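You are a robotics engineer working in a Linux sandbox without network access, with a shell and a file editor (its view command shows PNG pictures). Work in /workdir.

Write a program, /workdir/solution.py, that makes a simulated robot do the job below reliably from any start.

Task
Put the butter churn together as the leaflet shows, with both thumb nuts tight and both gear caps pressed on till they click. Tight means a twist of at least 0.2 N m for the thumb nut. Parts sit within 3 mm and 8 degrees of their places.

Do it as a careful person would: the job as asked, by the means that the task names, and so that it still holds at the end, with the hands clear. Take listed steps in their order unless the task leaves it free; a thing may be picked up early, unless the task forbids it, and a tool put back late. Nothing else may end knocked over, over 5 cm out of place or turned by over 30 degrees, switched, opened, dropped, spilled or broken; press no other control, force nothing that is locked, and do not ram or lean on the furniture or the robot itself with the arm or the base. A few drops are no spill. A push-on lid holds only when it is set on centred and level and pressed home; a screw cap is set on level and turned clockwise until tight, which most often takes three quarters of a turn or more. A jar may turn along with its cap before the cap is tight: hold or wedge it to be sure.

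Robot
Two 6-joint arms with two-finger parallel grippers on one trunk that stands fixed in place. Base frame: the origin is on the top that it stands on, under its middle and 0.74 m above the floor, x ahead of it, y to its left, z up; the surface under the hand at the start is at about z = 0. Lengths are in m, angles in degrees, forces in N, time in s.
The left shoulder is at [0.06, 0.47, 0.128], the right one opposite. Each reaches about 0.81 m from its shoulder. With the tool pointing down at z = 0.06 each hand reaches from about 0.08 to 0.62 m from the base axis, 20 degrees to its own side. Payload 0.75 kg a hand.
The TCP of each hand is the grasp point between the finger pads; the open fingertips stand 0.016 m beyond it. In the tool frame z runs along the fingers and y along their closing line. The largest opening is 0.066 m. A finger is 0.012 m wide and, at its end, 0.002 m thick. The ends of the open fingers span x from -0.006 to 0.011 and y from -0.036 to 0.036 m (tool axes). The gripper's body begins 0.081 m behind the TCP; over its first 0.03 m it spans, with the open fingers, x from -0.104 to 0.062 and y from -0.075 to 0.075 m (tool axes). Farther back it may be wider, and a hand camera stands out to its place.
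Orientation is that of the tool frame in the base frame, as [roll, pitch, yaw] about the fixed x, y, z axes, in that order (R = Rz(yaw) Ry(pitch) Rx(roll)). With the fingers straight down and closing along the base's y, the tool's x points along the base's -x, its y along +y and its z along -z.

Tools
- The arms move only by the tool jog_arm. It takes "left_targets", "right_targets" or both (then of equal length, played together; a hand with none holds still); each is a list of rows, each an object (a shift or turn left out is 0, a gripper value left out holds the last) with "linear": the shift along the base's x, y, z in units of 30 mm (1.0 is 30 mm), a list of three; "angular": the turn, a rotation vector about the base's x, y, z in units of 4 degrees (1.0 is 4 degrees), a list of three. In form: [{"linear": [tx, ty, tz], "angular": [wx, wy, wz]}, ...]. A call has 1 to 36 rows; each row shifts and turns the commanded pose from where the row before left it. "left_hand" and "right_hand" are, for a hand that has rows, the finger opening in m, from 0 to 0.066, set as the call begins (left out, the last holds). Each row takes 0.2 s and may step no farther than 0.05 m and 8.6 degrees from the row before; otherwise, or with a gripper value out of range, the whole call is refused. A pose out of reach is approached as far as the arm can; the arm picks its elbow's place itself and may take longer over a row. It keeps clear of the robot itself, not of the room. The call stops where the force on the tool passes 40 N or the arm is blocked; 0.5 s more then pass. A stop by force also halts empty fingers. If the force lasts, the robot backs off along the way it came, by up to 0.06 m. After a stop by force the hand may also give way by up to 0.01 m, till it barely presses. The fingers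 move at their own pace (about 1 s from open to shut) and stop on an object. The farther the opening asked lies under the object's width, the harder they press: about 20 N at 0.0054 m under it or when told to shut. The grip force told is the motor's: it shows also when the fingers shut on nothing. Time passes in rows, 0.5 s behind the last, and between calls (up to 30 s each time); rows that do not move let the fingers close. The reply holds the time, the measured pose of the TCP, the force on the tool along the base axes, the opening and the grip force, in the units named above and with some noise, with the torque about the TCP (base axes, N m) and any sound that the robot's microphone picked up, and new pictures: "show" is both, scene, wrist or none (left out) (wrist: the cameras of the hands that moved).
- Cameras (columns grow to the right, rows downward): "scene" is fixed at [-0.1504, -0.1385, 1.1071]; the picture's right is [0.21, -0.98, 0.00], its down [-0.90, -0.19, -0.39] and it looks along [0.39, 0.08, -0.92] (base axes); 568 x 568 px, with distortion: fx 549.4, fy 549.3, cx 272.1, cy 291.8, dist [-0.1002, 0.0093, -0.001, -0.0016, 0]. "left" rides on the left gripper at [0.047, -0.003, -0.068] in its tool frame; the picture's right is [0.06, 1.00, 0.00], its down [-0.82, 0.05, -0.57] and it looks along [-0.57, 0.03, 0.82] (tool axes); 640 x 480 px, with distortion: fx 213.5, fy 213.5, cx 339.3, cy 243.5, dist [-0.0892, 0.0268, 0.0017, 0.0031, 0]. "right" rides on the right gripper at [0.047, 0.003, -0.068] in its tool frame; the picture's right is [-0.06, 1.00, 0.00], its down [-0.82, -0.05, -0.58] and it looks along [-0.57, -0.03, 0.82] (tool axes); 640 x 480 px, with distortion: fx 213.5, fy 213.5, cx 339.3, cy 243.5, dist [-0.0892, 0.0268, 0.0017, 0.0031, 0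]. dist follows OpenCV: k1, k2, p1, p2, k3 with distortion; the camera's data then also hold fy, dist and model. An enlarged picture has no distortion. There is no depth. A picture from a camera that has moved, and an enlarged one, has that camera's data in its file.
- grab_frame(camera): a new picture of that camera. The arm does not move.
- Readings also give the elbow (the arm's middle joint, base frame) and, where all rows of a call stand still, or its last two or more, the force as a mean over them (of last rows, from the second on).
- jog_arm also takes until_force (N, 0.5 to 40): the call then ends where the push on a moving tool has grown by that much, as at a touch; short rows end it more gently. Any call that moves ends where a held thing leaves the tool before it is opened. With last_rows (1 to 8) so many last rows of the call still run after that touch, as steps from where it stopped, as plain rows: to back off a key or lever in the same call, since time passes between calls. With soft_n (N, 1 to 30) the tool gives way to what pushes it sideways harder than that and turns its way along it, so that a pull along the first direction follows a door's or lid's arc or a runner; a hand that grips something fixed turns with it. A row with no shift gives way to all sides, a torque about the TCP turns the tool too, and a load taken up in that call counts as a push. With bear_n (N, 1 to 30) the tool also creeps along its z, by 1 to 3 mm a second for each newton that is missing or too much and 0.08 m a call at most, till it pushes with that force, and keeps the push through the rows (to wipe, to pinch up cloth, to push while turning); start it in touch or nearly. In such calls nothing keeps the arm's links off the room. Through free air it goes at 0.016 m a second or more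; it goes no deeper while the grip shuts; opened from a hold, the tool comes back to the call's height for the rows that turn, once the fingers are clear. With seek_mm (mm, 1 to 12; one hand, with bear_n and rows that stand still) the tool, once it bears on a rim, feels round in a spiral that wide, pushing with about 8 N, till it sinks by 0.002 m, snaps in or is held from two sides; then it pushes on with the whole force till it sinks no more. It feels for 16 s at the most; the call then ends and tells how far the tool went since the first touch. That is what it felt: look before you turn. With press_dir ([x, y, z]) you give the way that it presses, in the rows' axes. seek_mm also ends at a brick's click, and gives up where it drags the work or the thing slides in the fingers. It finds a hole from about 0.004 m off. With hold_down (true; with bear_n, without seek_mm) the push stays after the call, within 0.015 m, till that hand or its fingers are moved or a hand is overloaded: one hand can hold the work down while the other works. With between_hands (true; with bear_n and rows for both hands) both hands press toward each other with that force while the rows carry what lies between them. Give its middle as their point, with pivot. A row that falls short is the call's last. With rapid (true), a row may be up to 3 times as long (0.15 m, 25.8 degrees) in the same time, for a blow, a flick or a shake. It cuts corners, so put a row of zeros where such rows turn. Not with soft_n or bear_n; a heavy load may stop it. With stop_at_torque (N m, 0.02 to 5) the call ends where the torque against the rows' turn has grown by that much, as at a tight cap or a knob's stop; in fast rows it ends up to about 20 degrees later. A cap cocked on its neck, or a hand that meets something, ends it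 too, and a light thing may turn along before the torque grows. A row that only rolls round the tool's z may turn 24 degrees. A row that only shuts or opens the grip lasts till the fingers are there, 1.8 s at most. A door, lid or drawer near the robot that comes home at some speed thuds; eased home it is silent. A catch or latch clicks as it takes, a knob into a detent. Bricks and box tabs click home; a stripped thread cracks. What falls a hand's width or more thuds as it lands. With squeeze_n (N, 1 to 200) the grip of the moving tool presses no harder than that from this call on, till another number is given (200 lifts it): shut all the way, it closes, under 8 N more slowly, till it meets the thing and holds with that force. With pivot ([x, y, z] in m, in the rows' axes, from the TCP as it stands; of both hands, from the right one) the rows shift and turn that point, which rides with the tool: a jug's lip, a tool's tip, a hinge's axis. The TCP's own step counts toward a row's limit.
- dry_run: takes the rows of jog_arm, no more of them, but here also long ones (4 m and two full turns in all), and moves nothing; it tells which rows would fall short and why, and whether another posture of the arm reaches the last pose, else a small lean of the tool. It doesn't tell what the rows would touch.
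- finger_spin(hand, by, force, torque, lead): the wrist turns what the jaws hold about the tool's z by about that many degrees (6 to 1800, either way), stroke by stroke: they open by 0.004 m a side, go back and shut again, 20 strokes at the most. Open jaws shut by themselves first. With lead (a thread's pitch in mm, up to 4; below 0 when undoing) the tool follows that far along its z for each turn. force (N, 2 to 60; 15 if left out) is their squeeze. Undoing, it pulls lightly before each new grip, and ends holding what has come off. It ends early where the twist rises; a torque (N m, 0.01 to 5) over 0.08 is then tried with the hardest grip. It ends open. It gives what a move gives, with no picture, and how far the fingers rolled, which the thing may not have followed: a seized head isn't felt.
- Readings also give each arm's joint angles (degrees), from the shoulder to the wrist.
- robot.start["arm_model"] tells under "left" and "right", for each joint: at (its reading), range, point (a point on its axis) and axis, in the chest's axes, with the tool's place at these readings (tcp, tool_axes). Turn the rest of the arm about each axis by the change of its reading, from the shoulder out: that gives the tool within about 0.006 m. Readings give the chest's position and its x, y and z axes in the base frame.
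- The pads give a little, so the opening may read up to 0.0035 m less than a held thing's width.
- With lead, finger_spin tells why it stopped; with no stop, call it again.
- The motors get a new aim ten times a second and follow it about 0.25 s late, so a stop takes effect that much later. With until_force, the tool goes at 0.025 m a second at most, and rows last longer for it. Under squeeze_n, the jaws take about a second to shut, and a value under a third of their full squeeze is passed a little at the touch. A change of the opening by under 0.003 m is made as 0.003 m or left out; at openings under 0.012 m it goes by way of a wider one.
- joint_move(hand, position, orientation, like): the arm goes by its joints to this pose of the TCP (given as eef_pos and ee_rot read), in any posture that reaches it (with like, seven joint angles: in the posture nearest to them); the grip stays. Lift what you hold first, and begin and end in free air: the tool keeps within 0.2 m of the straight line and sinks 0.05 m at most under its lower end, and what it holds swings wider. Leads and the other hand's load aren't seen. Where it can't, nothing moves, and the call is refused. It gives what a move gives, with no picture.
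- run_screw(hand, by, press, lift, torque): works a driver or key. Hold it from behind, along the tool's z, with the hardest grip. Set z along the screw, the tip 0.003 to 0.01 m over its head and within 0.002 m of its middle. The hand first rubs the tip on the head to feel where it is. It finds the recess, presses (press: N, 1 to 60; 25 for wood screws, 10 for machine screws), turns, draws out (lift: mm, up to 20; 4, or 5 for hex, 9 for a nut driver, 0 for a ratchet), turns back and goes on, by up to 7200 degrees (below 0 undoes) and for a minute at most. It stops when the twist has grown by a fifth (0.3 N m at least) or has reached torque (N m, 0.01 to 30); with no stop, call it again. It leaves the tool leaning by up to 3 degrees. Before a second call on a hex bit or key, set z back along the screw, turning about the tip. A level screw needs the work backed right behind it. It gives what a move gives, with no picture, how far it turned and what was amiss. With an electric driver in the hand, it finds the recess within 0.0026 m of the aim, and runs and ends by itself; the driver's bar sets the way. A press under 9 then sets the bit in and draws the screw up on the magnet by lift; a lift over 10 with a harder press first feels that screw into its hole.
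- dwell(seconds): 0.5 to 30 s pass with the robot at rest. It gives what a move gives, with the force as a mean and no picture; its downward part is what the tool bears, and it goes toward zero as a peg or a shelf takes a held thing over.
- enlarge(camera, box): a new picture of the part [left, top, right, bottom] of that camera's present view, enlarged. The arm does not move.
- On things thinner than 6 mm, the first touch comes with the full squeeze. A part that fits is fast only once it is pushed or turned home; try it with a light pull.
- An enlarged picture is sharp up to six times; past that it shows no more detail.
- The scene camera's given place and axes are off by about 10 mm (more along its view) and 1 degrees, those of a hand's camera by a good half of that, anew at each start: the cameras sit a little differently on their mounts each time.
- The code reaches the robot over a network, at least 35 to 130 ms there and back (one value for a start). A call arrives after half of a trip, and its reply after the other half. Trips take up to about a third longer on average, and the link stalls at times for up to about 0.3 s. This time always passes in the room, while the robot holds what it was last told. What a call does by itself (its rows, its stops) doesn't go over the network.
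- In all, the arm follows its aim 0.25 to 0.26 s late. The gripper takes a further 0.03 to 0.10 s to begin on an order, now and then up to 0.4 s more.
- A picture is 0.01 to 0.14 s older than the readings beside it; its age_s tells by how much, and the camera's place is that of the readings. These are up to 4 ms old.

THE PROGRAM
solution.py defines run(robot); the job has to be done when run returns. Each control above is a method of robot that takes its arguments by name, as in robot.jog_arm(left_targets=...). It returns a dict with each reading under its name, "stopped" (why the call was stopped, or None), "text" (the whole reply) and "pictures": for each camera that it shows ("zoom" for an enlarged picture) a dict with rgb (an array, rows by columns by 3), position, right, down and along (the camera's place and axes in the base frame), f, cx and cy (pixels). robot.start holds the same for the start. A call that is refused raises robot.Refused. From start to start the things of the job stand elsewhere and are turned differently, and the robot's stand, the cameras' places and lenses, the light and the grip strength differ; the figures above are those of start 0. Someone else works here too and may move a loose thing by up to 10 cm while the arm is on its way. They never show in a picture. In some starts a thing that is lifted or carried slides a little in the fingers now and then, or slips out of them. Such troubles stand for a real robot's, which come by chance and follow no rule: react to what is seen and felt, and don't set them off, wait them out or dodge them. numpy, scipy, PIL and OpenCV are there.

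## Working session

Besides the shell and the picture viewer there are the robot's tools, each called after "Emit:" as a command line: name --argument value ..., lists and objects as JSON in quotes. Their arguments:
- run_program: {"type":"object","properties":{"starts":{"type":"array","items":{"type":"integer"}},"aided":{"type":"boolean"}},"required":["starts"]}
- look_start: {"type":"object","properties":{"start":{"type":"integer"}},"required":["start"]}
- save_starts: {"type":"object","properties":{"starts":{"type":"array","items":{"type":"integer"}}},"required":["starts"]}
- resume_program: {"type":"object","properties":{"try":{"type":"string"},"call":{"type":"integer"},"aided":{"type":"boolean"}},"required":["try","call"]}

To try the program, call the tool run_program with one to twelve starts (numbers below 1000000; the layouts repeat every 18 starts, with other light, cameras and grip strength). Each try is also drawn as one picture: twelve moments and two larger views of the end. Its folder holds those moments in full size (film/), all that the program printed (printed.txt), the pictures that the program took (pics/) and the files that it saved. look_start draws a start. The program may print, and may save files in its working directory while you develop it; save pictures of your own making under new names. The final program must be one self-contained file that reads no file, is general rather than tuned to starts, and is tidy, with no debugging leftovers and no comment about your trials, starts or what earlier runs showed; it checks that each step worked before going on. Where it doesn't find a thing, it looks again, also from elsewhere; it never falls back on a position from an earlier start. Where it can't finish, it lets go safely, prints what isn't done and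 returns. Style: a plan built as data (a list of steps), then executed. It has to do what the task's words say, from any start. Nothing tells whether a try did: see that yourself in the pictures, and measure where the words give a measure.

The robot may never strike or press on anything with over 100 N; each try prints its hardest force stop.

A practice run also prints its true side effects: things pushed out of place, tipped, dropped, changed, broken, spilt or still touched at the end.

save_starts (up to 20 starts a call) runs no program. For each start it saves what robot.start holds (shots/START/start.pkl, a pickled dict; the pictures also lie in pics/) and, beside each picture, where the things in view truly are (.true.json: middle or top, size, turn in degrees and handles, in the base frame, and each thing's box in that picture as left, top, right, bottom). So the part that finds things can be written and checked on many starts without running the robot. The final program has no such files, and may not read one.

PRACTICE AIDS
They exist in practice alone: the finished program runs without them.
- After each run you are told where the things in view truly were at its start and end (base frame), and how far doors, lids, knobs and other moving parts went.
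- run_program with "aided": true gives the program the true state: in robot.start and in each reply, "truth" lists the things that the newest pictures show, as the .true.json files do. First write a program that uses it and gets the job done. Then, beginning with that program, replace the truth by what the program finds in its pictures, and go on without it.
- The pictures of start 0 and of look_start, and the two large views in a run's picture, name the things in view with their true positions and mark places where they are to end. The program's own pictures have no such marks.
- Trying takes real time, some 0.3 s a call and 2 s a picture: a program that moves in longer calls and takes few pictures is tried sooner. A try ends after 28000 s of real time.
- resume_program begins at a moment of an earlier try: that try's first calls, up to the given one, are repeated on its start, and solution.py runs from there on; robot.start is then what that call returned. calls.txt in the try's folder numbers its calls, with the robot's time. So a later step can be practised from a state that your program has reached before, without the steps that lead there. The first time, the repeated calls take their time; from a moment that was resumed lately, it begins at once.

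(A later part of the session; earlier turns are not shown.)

```bash
cd /workdir && cat src/80_hands.py src/85_steps.py
```

```text
# ---------------------------------------------------------------- taking and setting down

class Descent:
    """Lowers a tool on the plumb line through its goal. The arm is soft, so it has met something
    when it falls behind its command and reads more than the force of its own friction."""

    def __init__(self, arm, goal):
        self.arm, self.goal = arm, goal
        self.behind = self.friction = 0.0

    @property
    def height(self):
        return self.arm.tool[2, 3] - self.goal[2, 3]

    @property
    def astray(self):
        return np.linalg.norm(self.arm.tool[:2, 3] - self.goal[:2, 3])

    @property
    def push(self):
        return self.arm.force[2] - self.friction

    def step(self, down, steering):
        before, miss = self.height, change(self.arm.tool, self.goal)
        self.arm.nudge(np.r_[steering * miss[:2], -down], 0.5 * miss[3:] * (steering > 0))
        self.behind = max(0.0, self.behind + down - (before - self.height))
        if before - self.height > 0.7 * down > 1:
            self.friction = np.clip(self.arm.force[2], 0, 6)

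    def approach(self, height, within):
        """Comes down through free air to that height, and at most `within` mm off the line."""
        for retreat in (10, 10, 0):
            for _ in range(16):
                room = self.height - height
                if room < 1.5 and self.astray < within or room < -1:
                    break
                self.step(np.clip(room / (1.5 if self.astray < within else 3), 0, 10), 0.6)
            self.behind = 0.0
            if self.astray < within or not retreat:
                return self.arm.relax()
            self.arm.nudge(retreat * Z)

    def sink(self, height, stride=3.0, patience=8.0):
        """Goes on down to that height; False if something stops the tool first."""
        while self.height > height + 0.4:
            if self.push > patience or self.behind > (patience if self.push > 2 else 12):
                return False
            self.step(np.clip(self.height - height + 0.5, 1.5, stride), 0.5 * (self.push < 2.5))
            self.behind *= 0.9
        return True

    def wiggle(self, point, degrees):
        """Turns to and fro about the plumb line through that point, and keeps the push meanwhile."""
        arm, before = self.arm, self.height
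        arm.follow([arm.told(pose(point) @ turn(Z, degrees * np.sin(phase)) @ pose(-point) @ arm.tool)
                    for phase in np.linspace(0, 2 * np.pi, 21)[1:]])
        self.behind = max(0.0, self.behind - (before - self.height))

    def ease(self, extra=0.0):
        self.arm.nudge((self.behind + extra) * Z)
        self.behind = 0.0


def headroom(thing):
    """How far above its grip the tool has to be for the fingertips to clear the part."""
    return apply(thing.place, thing.kind.hull.corners)[:, 2].max() + 8 - apply(thing.place, thing.kind.grip)[2]


def overlooking(point):
    return [upright(point, azimuth, lean) for azimuth in range(-180, 180, 20) for lean in (0, 20, 40)]


def look_at(scene, thing, way):
    """Looks closely at a loose part, if there is a way to take it then from above that grip."""
    if way.arm:
        arm, hover = way.arm, shift(z=headroom(thing) + 20) @ thing.place @ inverse(way.grip)
    else:
        arm, hover = Planner(scene, thing).best_pose(overlooking(thing.middle + (thing.kind.size + 45) * Z), 0, 66)
    scene.travel(arm, hover, 66)
    measure_loose(scene, arm, thing, hover)


def lift_clear(scene, arm):
    """Lifts the held part straight up, off any guide that it may be on."""
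    thing = arm.load
    corners, obstacles = apply(arm.tool @ thing.grip, thing.kind.hull.corners), scene.obstacles()
    below = np.linalg.norm(obstacles[:, :2] - corners[:, :2].mean(0), axis=1) < thing.kind.radius
    rise = np.max(obstacles[below, 2], initial=0) + 15 - corners[:, 2].min()
    arm.go(shift(z=np.clip(rise, 20, 140)) @ arm.tool, 8)


def take(scene, thing, way):
    """Pinches the part and lifts it."""
    arm, tool, rise = way.arm, thing.place @ inverse(way.grip), headroom(thing)
    scene.misses.append((thing.kind, arm, tool))
    scene.travel(arm, shift(z=rise + 16) @ tool, way.jaws)
    thing.seen_by = None
    descent = Descent(arm, tool)
    descent.approach(rise, 1.5)
    if not descent.sink(-0.2, 6) and descent.height > 2.5:
        raise Setback(f"the fingers met something beside the {thing.kind.name}")
    descent.ease()
    thing.origin, thing.grip, arm.load = thing.place, inverse(arm.tool) @ thing.place, thing
    arm.grip(0)
    if not measure_load(arm):
        let_go(arm, arm.tool[2, 3] + rise + 16)
        raise Setback(f"the {thing.kind.name} cannot be made out in the fingers")
    lift_clear(scene, arm)


def let_go(arm, height):
    """Opens the fingers a little and draws them straight up to that height."""
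    width = arm.load.kind.width if arm.load else arm.opening
    arm.unload()
    arm.grip(width + 8)
    arm.go(shift(z=max(height - arm.tool[2, 3], 10)) @ arm.tool, 12)


def set_down(scene, arm, end, within=np.inf):
    """Sets the held part down and lets go; False if it is stopped more than `within` mm too high."""
    scene.travel(arm, shift(z=42) @ end @ inverse(arm.load.grip))
    for offset in ((0, 0), *polar(2, np.arange(4) * 90)):
        measure_load(arm)
        descent = Descent(arm, shift(*offset) @ end @ inverse(arm.load.grip))
        descent.approach(24, 1.2)
        descent.sink(6, 4)
        descent.sink(-8, patience=5)
        if descent.height < within:
            descent.ease()
            let_go(arm, arm.tool[2, 3] + 35)
            return True
        descent.ease(16)
    return False


def set_down_at_once(arm):
    """Lowers the held part where the hand is, till it rests on something, and lets go."""
    descent = Descent(arm, shift(z=-arm.tool[2, 3]) @ arm.tool)
    descent.sink(0, 5)
    descent.ease()
    let_go(arm, arm.tool[2, 3] + 40)


def put_aside(scene, arm, seat):
    """Puts the held part back where it stood or, if it did not stand or has slid, on a bare spot."""
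    lift_clear(scene, arm)
    thing, place = arm.load, seat.place(scene)
    planner, home = Planner(scene, thing), thing.origin
    stood = angle_between(home[:3, 2], Z) < 8 and home[2, 3] < PLATE_TOP + 5
    if not (stood and planner.best_end(arm, thing.grip, [(0, home, 30)])[0] < np.inf and set_down(scene, arm, home, 9)):
        options = (planner.best_end(arm, thing.grip, planner.ends_anyhow(spot, place, thing.grip)) for spot in planner.spots(place))
        set_down(scene, arm, next((end for cost, end in options if cost < np.inf and arm.reaches(end @ inverse(thing.grip))), home))


def fetch(scene, seat):
    """Takes a part for that seat in a grip that suits it, setting it down on the way where that
    helps. Gives the arm that holds it."""
    place = seat.place(scene)
    thing = min(scene.loose(seat.kind), key=lambda thing: gap(thing.place, place) + 1000 * thing.tries)
    thing.tries += 1
    for _ in range(14):
        way = Planner(scene, thing).plan(seat)
        if thing.seen_by is None or way.arm not in (thing.seen_by, None):
            look_at(scene, thing, way)
        elif way.arm:
            take(scene, thing, way)
            if way.direct:
                return way.arm
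            set_down(scene, way.arm, way.end)
            scene.misses.pop()
        else:
            break
    thing.seen_by = None
    raise Setback(f"no hand can bring the {thing.kind.name} to its place")


# ---------------------------------------------------------------- putting a part on

SHAFT_PLAY = 5


@dataclass(eq=False)
class Seat:
    """The place of a part, `at` a point of its host. The part meets its guide `entry` mm above that
    and may be let go up to `drop` mm above it, to slide home by its weight. Till it is fastened it
    may stand `proud` by so many mm."""

    kind: Kind
    host: Kind
    at: tuple
    entry: float
    drop: float = 0
    proud: float = 3.5

    def place(self, scene):
        """The seat, on the plumb line through the guide's mouth."""
        host = scene.fitted(self.host)[0].place
        spin = heading(host) + (meshing(scene) if self.kind is WHEEL else 0)
        return pose(apply(host, self.at + self.entry * Z) - self.entry * Z) @ turn(Z, spin)

    def ends(self, place):
        return [(drop / 8, shift(z=drop) @ place @ turn(Z, spin), self.entry + 10 - drop)
                for spin in range(0, 360, self.kind.period or 15) for drop in {0, self.drop / 2, self.drop}]


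def meshing(scene):
    """By how many degrees the crank wheel has to be turned on the lid to mesh with the small gear."""
    gear, lid = (heading(scene.fitted(kind)[0].place) for kind in (GEAR, LID))
    return -wrapped(gear - lid, GEAR.ripple) * WHEEL.ripple / GEAR.ripple


def churn_top(scene):
    return max(apply(part.place, part.kind.height * Z)[2] for part in scene.fitted())


def bring(scene, arm, seat):
    """Brings the held part above its guide and measures both. Gives the part's turn on its seat,
    and the height above the seat at which it may be let go."""
    thing, place = arm.load, seat.place(scene)
    cost, end = Planner(scene, thing).best_end(arm, thing.grip, seat.ends(place))
    if cost == np.inf:
        raise Setback(f"the {thing.kind.name} sits askew in the fingers")
    within = inverse(place) @ end
    spin, drop = pose(axes=within), within[2, 3]
    stand, host = scene.fitted(STAND)[0], scene.fitted(seat.host)[0]

    def hover_at(height):
        tool = seat.place(scene) @ spin @ inverse(thing.grip)
        tool = arm.raised(tool, tool[2, 3] + height)
        scene.travel(arm, tool)
        return tool

    overviews = []
    if thing.kind in (SHAFT, LID):
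        hover = hover_at(max(STUD_TOP + 10 - place[2, 3], seat.entry + 28))
        overviews = stereo(scene, arm, hover, churn_shape(scene), stand.place, [stand.middle], 100)
        measure_churn(scene, overviews, 2, 15)
    hover = hover_at(seat.entry + 28)
    measure_load(arm)
    mouths = apply(seat.place(scene), [(*hole, seat.entry - 5) for hole in thing.kind.holes])
    views = stereo(scene, arm, hover, churn_shape(scene), stand.place, mouths, 32)
    if thing.kind is LID:
        measure_churn(scene, overviews + views, 1, 4)
    else:
        measure_churn(scene, views, 0.3, 8)
    if host is not stand:
        prior = firmness(0.4, 0.3, 1, 5) if host.kind is SHAFT else firmness(0.6, 0.3, 0.2, 0.3)
        host.place = measure_fitted(scene, views, host, [host.place], prior, 2).place
    hover_at(seat.entry + 28)
    return spin, drop


def square_up(scene, arm):
    """Turns the held part, and with it the shaft, square to the stand. The turn goes on by the
    play between the two and comes back."""
    shaft, tool, part = scene.fitted(SHAFT)[0], arm.tool, arm.tool @ arm.load.grip
    square = heading(scene.fitted(STAND)[0].place)
    askew, own = (wrapped(heading(place) - square, 90) for place in (shaft.place, part))
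    if max(abs(askew), abs(own)) > 2.5:
        for beyond in np.sign(askew) * SHAFT_PLAY * np.array([1, 1, 0, 0]):
            arm.go(pose(part[:3, 3]) @ turn(Z, -own - beyond) @ pose(-part[:3, 3]) @ tool, 2)
        shaft.place = shaft.place @ turn(Z, -askew)


def lower(scene, arm, seat):
    """Lowers the held part on its guide. Where it catches, it is wiggled, or lifted a little and
    tried again a shade to the side."""
    kind = seat.kind
    spin, drop = bring(scene, arm, seat)
    place, height = seat.place(scene) @ spin, seat.entry + 4
    offsets = (0, 0), (0, 0), *polar(1.1, np.array([0, 120, 240])), *polar(1.8, np.array([60, 180, 300]))
    for offset, phase in zip(offsets, (0, 1.5, -1.5, 3, -3, 4.5, -4.5, 0)):
        if not measure_load(arm):
            raise Setback(f"the {kind.name} cannot be made out in the fingers")
        descent = Descent(arm, shift(*offset) @ place @ turn(Z, phase * (kind is WHEEL)) @ inverse(arm.load.grip))
        if angle_between(arm.tool[:3, 2], descent.goal[:3, 2]) > 12:
            raise Setback(f"the {kind.name} has tipped in the fingers")
        descent.approach(height, 0.7)
        descent.sink(max(height - 8, drop), 2)
        for degrees in (0, 7, 14) if kind.period == 90 else (0,):
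            if degrees:
                descent.wiggle(place[:3, 3], degrees)
            if descent.sink(drop or -1.5, 3.5) or descent.height < drop + seat.proud:
                descent.ease()
                return square_up(scene, arm) if kind in (PADDLE, GEAR) else None
        height = descent.height + 3
        descent.ease(9)
    raise Setback(f"the {kind.name} does not go on")


def inspect(scene, arm, seat, thing):
    """Looks at the part and tells how high it stands above its seat; it counts as endlessly high
    if it is not on its guide."""
    kind, stand = thing.kind, scene.fitted(STAND)[0]

    def home():
        place = seat.place(scene)
        return place @ turn(Z, heading(inverse(place) @ thing.place))

    views = stereo(scene, arm, arm.raised(arm.tool, churn_top(scene) + 35), kind.shape, home(),
                   [apply(home(), kind.middle)], max(1.15 * kind.size + 10, 35))
    measure_churn(scene, [arm.picture(apply(stand.place, 100 * Z), 110)] + views, 2, 10, [(kind.shape, home())] * (not thing.fitted))
    heights = np.linspace(0, seat.entry, 2 + int(seat.entry / 8))
    guesses = [guess for height in heights for guess in spun(kind, shift(z=height) @ home())]
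    found = measure_fitted(scene, views, thing, guesses, firmness(1.5, 5, 2, 5), 0)
    thing.place, thing.seen_by = found.place, arm
    miss = difference(home(), found.place)
    if found.score < 0.3 or np.linalg.norm(miss[:2]) > 2.8 or thing.tilt > 6 or miss[2] < -3:
        return np.inf
    return miss[2]


def check(scene, seat, proud, arm=None):
    """Makes sure that the part is on its guide, and stands no higher than that above its seat."""
    thing = scene.seated[seat]
    if arm is None:
        point = np.r_[seat.place(scene)[:2, 3], churn_top(scene) + 45]
        arm, hover = Planner(scene, thing).best_pose(overlooking(point), 0, 66)
        scene.travel(arm, hover, 66)
    height = inspect(scene, arm, seat, thing)
    if height > seat.proud:
        thing.fitted, thing.seen_by = False, None
        del scene.seated[seat]
        raise Setback(f"the {thing.kind.name} is not on its seat")
    thing.place, thing.fitted = pose(thing.place[:3, 3]) @ turn(Z, heading(thing.place)), True
    if height > proud:
        raise Setback(f"the {thing.kind.name} is not yet down")


def put_on(scene, seat):
    """Takes a part, puts it on its guide and sees that it has gone down."""
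    if seat in scene.seated:
        return check(scene, seat, seat.proud)
    if not scene.loose(seat.kind):
        raise Lost(f"no {seat.kind.name} is to be seen")
    arm = fetch(scene, seat)
    thing, clicks = arm.load, arm.clicks
    try:
        lower(scene, arm, seat)
    except Lost:
        if arm.load or np.linalg.norm((thing.place - seat.place(scene))[:2, 3]) > 12:
            raise
    scene.seated[seat] = thing
    let_go(arm, max(churn_top(scene), apply(thing.place, seat.kind.height * Z)[2]) + 35)
    thing.clicked = arm.clicks > clicks
    check(scene, seat, seat.proud, arm)
    scene.misses.clear()


# ---------------------------------------------------------------- fastening

def come_above(scene, seat, tools, jaws):
    """Brings the handiest arm above one of the tool poses, which are given from the part's origin.
    Gives the descent to that pose."""
    thing = scene.seated[seat]
    arm, tool = Planner(scene, thing).best_pose([pose(thing.place[:3, 3]) @ tool for tool in tools], 30, jaws)
    tool = pose(-thing.place[:3, 3]) @ tool
    if thing.seen_by is not arm:
        scene.travel(arm, pose(thing.place[:3, 3] + 30 * Z) @ tool, 50)
        check(scene, seat, seat.proud, arm)
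    scene.travel(arm, pose(thing.place[:3, 3] + 25 * Z) @ tool, jaws)
    thing.seen_by = None
    return Descent(arm, pose(thing.place[:3, 3]) @ tool)


NUT_PINCH, WRIST_END, SHORT_STROKE = 21 * Z, 166, 36
FIRST_TWIST, PROOF_TWISTS = 0.15, (0.28, 0.28, 0.27, 0.26, 0.25, 0.24, 0.23, 0.22, 0.21, 0.21)


def pinch_nut(scene, arm, nut):
    """Winds the open hand back well above the lid, centres it on the nut by sight and shuts it."""
    arm.grip(NUT.width + 12)
    arm.go(pose(nut.place[:3, 3] + NUT_PINCH + 5 * Z, arm.tool), 10)
    arm.roll(-WRIST_END - arm.spin, 22)
    view = arm.picture(nut.middle, 30)
    found = best_fit([view], NUT.shape, spun(NUT, nut.place), firmness(3, 1.5, 0.5, 8), 10)
    if found.score < 0.4:
        raise Setback("the thumb nut is not to be seen between the fingers")
    move_churn(scene, shift(*(found.place - nut.place)[:2, 3]) @ scene.fitted(STAND)[0].place)
    nut.place = pose(found.place[:3, 3]) @ turn(Z, heading(found.place))
    arm.settle(upright(nut.place[:3, 3] + NUT_PINCH, heading(arm.tool @ turn(Y, 180))) @ shift(x=-0.5), 1.2)
    arm.grip(0)
    if abs(arm.opening - NUT.width) > 5:
        raise Setback("the fingers did not shut on the thumb nut")


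def tighten(scene, seat):
    """Runs the nut down in long strokes. Once it resists, it gets short slow ones, till it has twice
    taken more than the twist that makes it tight; less is asked each time that the fingers slip.
    Two last strokes without a stop give it all the twist that the fingers can."""
    descent = come_above(scene, seat, [upright(NUT_PINCH, azimuth) for azimuth in range(-180, 180, 30)], NUT.width + 12)
    arm, nut = descent.arm, scene.seated[seat]
    descent.approach(12, 1.5)
    descent.sink(1, 6)
    asked, proofs, resists = list(PROOF_TWISTS), 0, False
    for stroke in range(30):
        if proofs == 2 or not asked:
            break
        pinch_nut(scene, arm, nut)
        if resists:
            resists = arm.roll(SHORT_STROKE, 2, stop_at_torque=asked.pop(0))
            proofs += resists
        else:
            resists = arm.roll(WRIST_END - arm.spin, 10, 1 if stroke else 5, stop_at_torque=FIRST_TWIST)
    for _ in range(2):
        pinch_nut(scene, arm, nut)
        arm.roll(SHORT_STROKE, 2)
    let_go(arm, churn_top(scene) + 35)
    check(scene, seat, 2.5, arm)
    if not proofs:
        raise Doubt("the thumb nut was not felt to be tight")


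def press(scene, seat):
    """Presses on the cap with the shut fingertips, harder each time, till it clicks."""
    tools = [upright(CAP.height * Z, azimuth, lean) @ pose(-FINGERTIP) for azimuth in range(-180, 180, 15) for lean in (0, 10, 20)]
    descent = come_above(scene, seat, tools, 0)
    arm, cap, clicks = descent.arm, scene.seated[seat], descent.arm.clicks
    descent.approach(4, 0.8)
    if descent.sink(-seat.proud, patience=6):
        raise Setback("the fingertips did not meet the gear cap")
    for force in (13, 18) if cap.clicked else (13, 18, 24):
        if arm.clicks == clicks:
            arm.hold(15, bear_n=force, press_dir=[0, 0, -1])
    arm.back_off()
    let_go(arm, churn_top(scene) + 35)
    cap.clicked |= arm.clicks > clicks
    arm.grip(40)
    check(scene, seat, 2.8, arm)
    if not cap.clicked:
        raise Doubt("the gear cap was not heard to click")
```

```bash
cd /workdir && cat src/90_job.py; cat dev/full.py dev/harness.py dev/watch.py; cat tools/ed.py
```

```text
# ---------------------------------------------------------------- the job

@dataclass(eq=False)
class Step:
    words: str
    action: object
    seat: Seat


LEFT_POST, RIGHT_POST = (Seat(NUT, STAND, (x, 0, LID_LEVEL + LID_THICKNESS - 0.8), 18.5, proud=9) for x in (-POST_SPAN, POST_SPAN))
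SHAFT_PIN = Seat(CAP, SHAFT, (0, 0, 122), 8, proud=7)
AXLE_PIN = Seat(CAP, LID, (*AXLE, 28), 8, proud=7)

PLAN = [
    Step("stand the shaft in the jar's bearing", put_on, Seat(SHAFT, STAND, (0, 0, BEARING_TOP - 20), 20)),
    Step("slide a paddle onto the shaft", put_on, Seat(PADDLE, SHAFT, (0, 0, 24), 106, drop=28)),
    Step("slide the spacer onto the shaft", put_on, Seat(SPACER, SHAFT, (0, 0, 46), 84, drop=24)),
    Step("slide the other paddle onto the shaft", put_on, Seat(PADDLE, SHAFT, (0, 0, 60), 70, drop=12)),
    Step("set the lid onto the posts", put_on, Seat(LID, STAND, (0, 0, LID_LEVEL), 24.5)),
    Step("set a thumb nut onto the left post", put_on, LEFT_POST),
    Step("tighten the left thumb nut", tighten, LEFT_POST),
    Step("set the other thumb nut onto the right post", put_on, RIGHT_POST),
    Step("tighten the right thumb nut", tighten, RIGHT_POST),
    Step("slide the bushing into the lid", put_on, Seat(BUSHING, SHAFT, (0, 0, 92.2), 37.8)),
    Step("set the small gear onto the shaft", put_on, Seat(GEAR, SHAFT, (0, 0, 108.6), 21.4)),
    Step("set the crank wheel onto the lid's axle", put_on, Seat(WHEEL, LID, (*AXLE, BOSS_TOP), 22.8)),
    Step("set a gear cap onto the shaft", put_on, SHAFT_PIN),
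    Step("press the shaft's cap home", press, SHAFT_PIN),
    Step("set the other gear cap onto the axle", put_on, AXLE_PIN),
    Step("press the axle's cap home", press, AXLE_PIN),
]
DOUBTS_FOR_A_STEP, SETBACKS_FOR_A_STEP, SETBACKS_IN_ALL = 3, 8, 24


def free_hands(scene, seat):
    """Sets down what a hand holds, and draws a hand that is at work up and away."""
    for arm in scene.arms:
        if arm.load:
            put_aside(scene, arm, seat)
        elif scene.travel_room(arm, arm.tool, scene.obstacles()) < 12:
            let_go(arm, arm.tool[2, 3] + 40)


def open_steps(scene, done):
    """The steps still to do; a part that has come off has to be put on again."""
    return [step for step in PLAN if step not in done or step.seat not in scene.seated]


def run(robot):
    scene, done, setbacks, lost = Scene(robot), [], [], True
    while steps := open_steps(scene, done):
        step = steps[0]
        if setbacks.count(step) >= SETBACKS_FOR_A_STEP or len(setbacks) >= SETBACKS_IN_ALL:
            break
        try:
            free_hands(scene, step.seat)
            if lost:
                survey(scene, [seat.kind for seat in {later.seat for later in steps} - {*scene.seated}])
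            lost = False
            step.action(scene, step.seat)
            done.append(step)
            print(f"done: {step.words}")
        except (Setback, robot.Refused) as trouble:
            print(f"setback ({step.words}): {trouble}")
            setbacks.append(step)
            lost = lost or isinstance(trouble, Lost)
            if isinstance(trouble, Doubt) and setbacks.count(step) >= DOUBTS_FOR_A_STEP:
                done.append(step)
                print(f"not proven: {step.words}")
    finish(scene, steps)


def finish(scene, steps):
    """Empties and parks the hands, and tells what is not done."""
    for attempt in range(5):
        with suppress(Setback, scene.robot.Refused):
            for arm in scene.arms:
                if arm.load and attempt >= 2:
                    set_down_at_once(arm)
            free_hands(scene, (steps or PLAN)[0].seat)
            for arm in scene.arms:
                scene.park(arm)
            break
    for step in steps:
        print(f"not done: {step.words}")
_run=run
def run(robot):
    import traceback
    try: _run(Proxy(robot))
    except Exception as e: log(traceback.format_exc()); _print('CRASH',repr(e))
    _print('end',Dev.clock,'s',Dev.calls,'calls')
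import pickle, os, sys, time
np.set_printoptions(precision=2,suppress=True,linewidth=200)
START=int(os.getcwd().split('start')[-1].split('_')[0]) if 'start' in os.getcwd() else -1
DEG=np.array([1,1,1,57.3,57.3,57.3])
class Dev: calls=0; clock=0; n=0; truth={}; shots=[]; base=0
_log=open('log.txt','w',buffering=1) if START>=0 else sys.stdout
_print=print
def log(*a): _print(f'[{Dev.calls} {Dev.clock:.0f}s]',*a,file=_log)
class Proxy:
    def __init__(s,robot): s.r=robot; s.start=robot.start; s.Refused=robot.Refused; s.seen(robot.start)
    def seen(s,r):
        if 'clock' in r: Dev.clock=r['clock']
        if 'left_grip_force' in r: Dev.last=r
        if r.get('truth'): Dev.truth=r['truth']
    def __getattr__(s,name):
        def call(**k):
            Dev.calls+=1; r=getattr(s.r,name)(**k); s.seen(r)
            extra=[l for l in r['text'].split('\n') if not l.startswith(('clock','left_','right_','chest','truth')) and 'allow a turn' not in l and 'stops so far' not in l and l]
            if 'torque grew' not in (r['stopped'] or '') and (r['stopped'] or (extra and name not in ('enlarge','grab_frame','dry_run'))): log('  >>',name,r['stopped'],' | '.join(extra)[:200])
            return r
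        return call
def draw(view,items,screens=(),k=1):
    im=np.ascontiguousarray(view.image.rgb[...,::-1]).copy()
    for j,(shape,place) in enumerate(items):
        t=Trace(view,shape,place,screens,limit=400)
        for p,c in zip(t.pixels,t.contour): cv2.circle(im,tuple((p*16).astype(int).tolist()),14,[(0,255,0),(255,0,255),(255,255,0)][j%3] if c else (0,255,255),-1,cv2.LINE_AA,4)
    return im
def snap(tag,view,items=(),screens=()):
    if START<0: return
    os.makedirs('dbg',exist_ok=True); Dev.n+=1; im=draw(view,items,screens); name=f'{Dev.n:03d}_{Dev.calls}_{tag}'.replace(' ','-')
    cv2.putText(im,name,(3,18),0,0.6,(0,0,0),3); cv2.putText(im,name,(3,18),0,0.6,(255,255,255),1); cv2.imwrite(f'dbg/{name}.jpg',im)
    pic=dict(png=cv2.imencode('.png',view.image.rgb)[1],f=view.focal[0],fy=view.focal[1],cx=view.centre[0],cy=view.centre[1],dist=view.distortion)
    arm=getattr(view,'arm',None)
    pickle.dump(dict(tag=tag,pic=pic,frame=view.frame,tool=getattr(view,'tool',None),opening=arm.opening if arm else None,places=[p for _,p in items]),open(f'dbg/{name}.pkl','wb'))
def scene_snap(robot,tag,point,radius=60):
    v=View(robot.start['pictures']['scene']) if 'scene' in robot.start.get('pictures',{}) else View(robot.grab_frame(camera='scene')['pictures']['scene'])
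    c=v.project(point); h=max(radius*v.scale(point),45); c=np.clip(c,h,567-h)
    snap(tag,View(robot.enlarge(camera='scene',box=np.r_[c-h,c+h].astype(int).tolist())['pictures']['zoom']))
SEATS=[s.seat for s in PLAN]; FULL=list(PLAN)
KINDS={k.name:k for k in list(globals().values()) if isinstance(k,Kind)}
class Packer(pickle.Pickler):
    def persistent_id(s,o):
        if isinstance(o,Kind): return 'K'+o.name
        if isinstance(o,Proxy): return 'R'
        if isinstance(o,Seat): return 'S%d'%SEATS.index(o)
        if isinstance(o,type) and o.__name__ in globals() and globals()[o.__name__] is o and o.__module__==Thing.__module__: return 'C'+o.__name__
def checkpoint(scene,tag):
    Packer(open(f'state_{tag}.pkl','wb')).dump((scene,Dev.calls)); log('CHECKPOINT',tag,'call',Dev.calls)
def restore(robot,path):
    class U(pickle.Unpickler):
        def persistent_load(s,k): return robot if k=='R' else KINDS[k[1:]] if k[0]=='K' else SEATS[int(k[1:])] if k[0]=='S' else globals()[k[1:]]
    scene,Dev.calls=U(open(path,"rb")).load()
    return scene
NAMES={'dasher shaft':SHAFT,'churn paddle':PADDLE,'paddle spacer':SPACER,'churn lid':LID,'thumb nut':NUT,'shaft bushing':BUSHING,'crank wheel':WHEEL,'small gear':GEAR,'gear cap':CAP}
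def true_place(t): return shift(*(1e3*np.array(t['centre'][:2])),1e3*t['foot_top_z'][0])@turn(Z,t['yaw'])
def _wrap(name,after,before=None):
    f=globals()[name]
    def g(*a,**k):
        if before: before(*a,**k)
        t=time.process_time(); r=f(*a,**k); after(r,time.process_time()-t,*a,**k); return r
    globals()[name]=g
def _nm(shape): return next((k.name for k in KINDS.values() if k.shape is shape),'churn')
Dev.fits=[]
def _bf(r,t,views,shape,guesses,prior,reach,screens=(),reaches=None):
    who=sys._getframe(2).f_code.co_name
    if who!='find_pose': Dev.fits.append((r,views,shape,screens,guesses[0]))
    if who in ('measure_churn','measure_fitted','pinch_nut','find_stand'):
        who=who.replace('measure_','')
        log(f'  fit {who} {_nm(shape)} s={r.score:.2f} n={r.count:.0f} d=',(difference(guesses[0],r.place)*DEG).round(1),'at',r.place[:3,3].round(1),f'yaw {heading(r.place):.0f} tilt {angle_between(r.place[:3,2],Z):.1f}')
        for v in views[:3]: snap(f'{who} {_nm(shape)}',v,[(shape,r.place)],screens)
_wrap('best_fit',_bf)
_wrap('find_pose',lambda r,t,views,kind,guesses,reach,screens: Dev.fits.append((r,views,kind.shape,screens,guesses[0])))
_wrap('square_up',lambda r,t,scene,arm: log('  SQUARE load yaw %.1f'%wrapped(heading(arm.tool@arm.load.grip)-heading(scene.things[0].place),90),'F',arm.force),lambda scene,arm: log('  square? shaft %.1f load %.1f'%tuple(wrapped(heading(p)-heading(scene.things[0].place),90) for p in (scene.fitted(SHAFT)[0].place,arm.tool@arm.load.grip))))
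def truth_of(kind,point):
    c=[t for t in Dev.truth or [] if NAMES.get(t['name']) is kind]
    if not c: return ''
    t=min(c,key=lambda t:np.linalg.norm(1e3*np.array(t['centre'])-point)); return f"TRUE {(1e3*np.array(t['centre'])).round()} foot {1e3*t['foot_top_z'][0]:.0f} yaw {t['yaw']:.0f} tilt {t['tilt']}"
def _guard(name,report):
    f=globals()[name]
    def g(*a,**k):
        Dev.fits=[]; t=time.process_time()
        try: return f(*a,**k)
        finally:
            if Dev.fits: report(time.process_time()-t,*a,**k)
    globals()[name]=g
def _best(kind,tag,t,more=''):
    own=[f for f in Dev.fits if f[2] is kind.shape]; r,views,shape,screens,_=max(own,key=lambda f:merit(f[0])); mid=apply(r.place,kind.middle)
    rest=' '.join(f'{_nm(f[2])[-4:]}:{f[0].score:.2f}' for f in Dev.fits)
    log(f'  {tag} {kind.name} s={r.score:.2f} n={r.count:.0f} d=',(difference(own[0][4],r.place)*DEG).round(1),'mid',mid.round(1),f'yaw {heading(r.place):.0f} tilt {angle_between(r.place[:3,2],Z):.0f}',more,truth_of(kind,mid),f'[{rest}] {t:.1f}s')
    for v in views: snap(f'{tag} {kind.name}',v,[(shape,r.place)],screens)
_guard('measure_loose',lambda t,scene,arm,thing,base:_best(thing.kind,'loose',t))
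_guard('measure_load',lambda t,arm:arm.load and _best(arm.load.kind,'load',t,f'open {arm.opening:.1f} grip {Dev.last[arm.name+"_grip_force"]}'))
def state(arm,goal): return 'off',(arm.tool[:3,3]-goal[:3,3]).round(1),'F',arm.force,'rot',(np.degrees(rotation_vector(arm.tool[:3,:3]@goal[:3,:3].T))).round(1),'open %.1f'%arm.opening
def way_text(w,thing):
    if w.arm is None: return 'none'
    t=thing.place@inverse(w.grip); e=w.end@inverse(w.grip)
    return f'{"" if w.direct else "FERRY "}{w.arm.name} cost {w.cost:.1f} jaws {w.jaws:.0f} pick az {heading(t@turn(Y,180)):.0f} slant {slant(t):.0f} slack {w.arm.slack(t):.0f} | end az {heading(e@turn(Y,180)):.0f} slant {slant(e):.0f} slack {w.arm.slack(e):.0f} at {w.end[:3,3].round()}'
def _meth(cls,name,after):
    f=getattr(cls,name)
    def g(s,*a,**k):
        n=Dev.calls; t=time.process_time(); r=f(s,*a,**k); Dev.dt=time.process_time()-t; after(s,r,Dev.calls-n,*a,**k); return r
    setattr(cls,name,g)
_meth(Planner,'plan',lambda s,r,n,seat: log('  WAY',s.kind.name,s.thing.middle.round(),way_text(r,s.thing),'%.1fs'%Dev.dt))
_meth(Descent,'approach',lambda s,r,n,h,w: log(f'  approach {h:.1f} in {n}:',*state(s.arm,s.goal)))
_meth(Descent,'sink',lambda s,r,n,h,*a,**k: log(f'  sink {h:.1f} {r} in {n}:',*state(s.arm,s.goal),'behind %.1f'%s.behind))
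_meth(Descent,'wiggle',lambda s,r,n,p,d: log(f'  WIGGLE {d}:',*state(s.arm,s.goal),'behind %.1f'%s.behind))
_meth(Descent,'step',lambda s,r,n,d,*a: getattr(Dev,'verbose',0) and log(f'     {d:.1f}',*state(s.arm,s.goal),'behind %.1f'%s.behind))
_meth(Arm,'settle',lambda s,r,n,goal,w: log(f'  settle in {n}:',*state(s,goal)))
_meth(Arm,'roll',lambda s,r,n,deg,*a,**k: deg>0 and log(f'  stroke {deg:.0f} asked {k.get("stop_at_torque")} stopped {r} spin {s.spin:.0f} F',s.force,'T',Dev.last[s.name+'_wrist_torque'],'open %.1f'%s.opening,Dev.last[s.name+"_grip_force"],truth_of(NUT,s.tool[:3,3])))
_meth(Arm,'hold',lambda s,r,n,rows,**k: 'bear_n' in k and log('  bear',k['bear_n'],s.tool[:3,3].round(1),'F',s.force))
_wrap('inspect',lambda r,t,scene,arm,seat,thing: log(f'  INSPECT {thing.kind.name} height {r:.1f} miss',(thing.place[:3,3]-seat.place(scene)[:3,3]).round(1),truth_of(thing.kind,thing.middle),truth_of(STAND,thing.middle)))
_wrap('locate_camera',lambda r,t,arm: log('  fingers',arm.name,round(arm.mount_score,2)))
_wrap('calibrate',lambda r,t,arms,views: log('  calib %.2f'%r[1],[a.offsets.round(1) for a in arms],'%.0fs'%t))
def _st(r,t,scene,views,wanted):
    log('  things',' | '.join(f'{th.kind.name[-5:]} {th.middle.round()}' for th in scene.things),'%.0fs'%t)
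    if START>=0:
        q=r[0][0].cues; c=r[0][0]; im=np.dstack([q['blue']+q['white'],q['green']+q['white']+q['brass']*.7,q['red']+q['white']+q['brass']])+q['wood'][...,None]*.5; im=np.clip(im*255,0,255).astype(np.uint8)
        for th in scene.things: cv2.circle(im,tuple(int(x) for x in ((th.middle[:2]-c.low)/c.pitch)[::-1]),int(th.kind.radius/2)+4,(0,255,255),1)
        cv2.imwrite(f'chart{scene.surveys}.png',im[::-1,::-1])
def _st0(scene,views,wanted):
    if START>=0: Packer(open(f'survey{scene.surveys}.pkl','wb')).dump((scene,[(copy_view(v)) for v in views],wanted))
def copy_view(v): return v
_wrap('study',_st,_st0)
def _action(i,step):
    f=step.action
    def g(scene,seat):
        log(f'STEP {i} {step.words}'); f(scene,seat)
        if START>=0: checkpoint(scene,str(i))
    step.action=g
for _i,_s in enumerate(PLAN): _action(_i,_s)
def print(*a):
    log('##',*a)
    if a[0].startswith('not done'): Dev.nd=getattr(Dev,'nd',0)+1
    if not a[0].startswith('done') and getattr(Dev,'nd',0)<2: _print(f'{Dev.clock:.0f}s',*a)
NAMES['churn stand']=STAND
def sub(f,a,b):
    s=open(f).read(); assert s.count(a)>=1,(f,a); open(f,'w').write(s.replace(a,b,1))
def span(f,a,b,new):
    s=open(f).read(); i=s.index(a); j=s.index(b,i) if b else len(s); open(f,'w').write(s[:i]+new+s[j:])
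```

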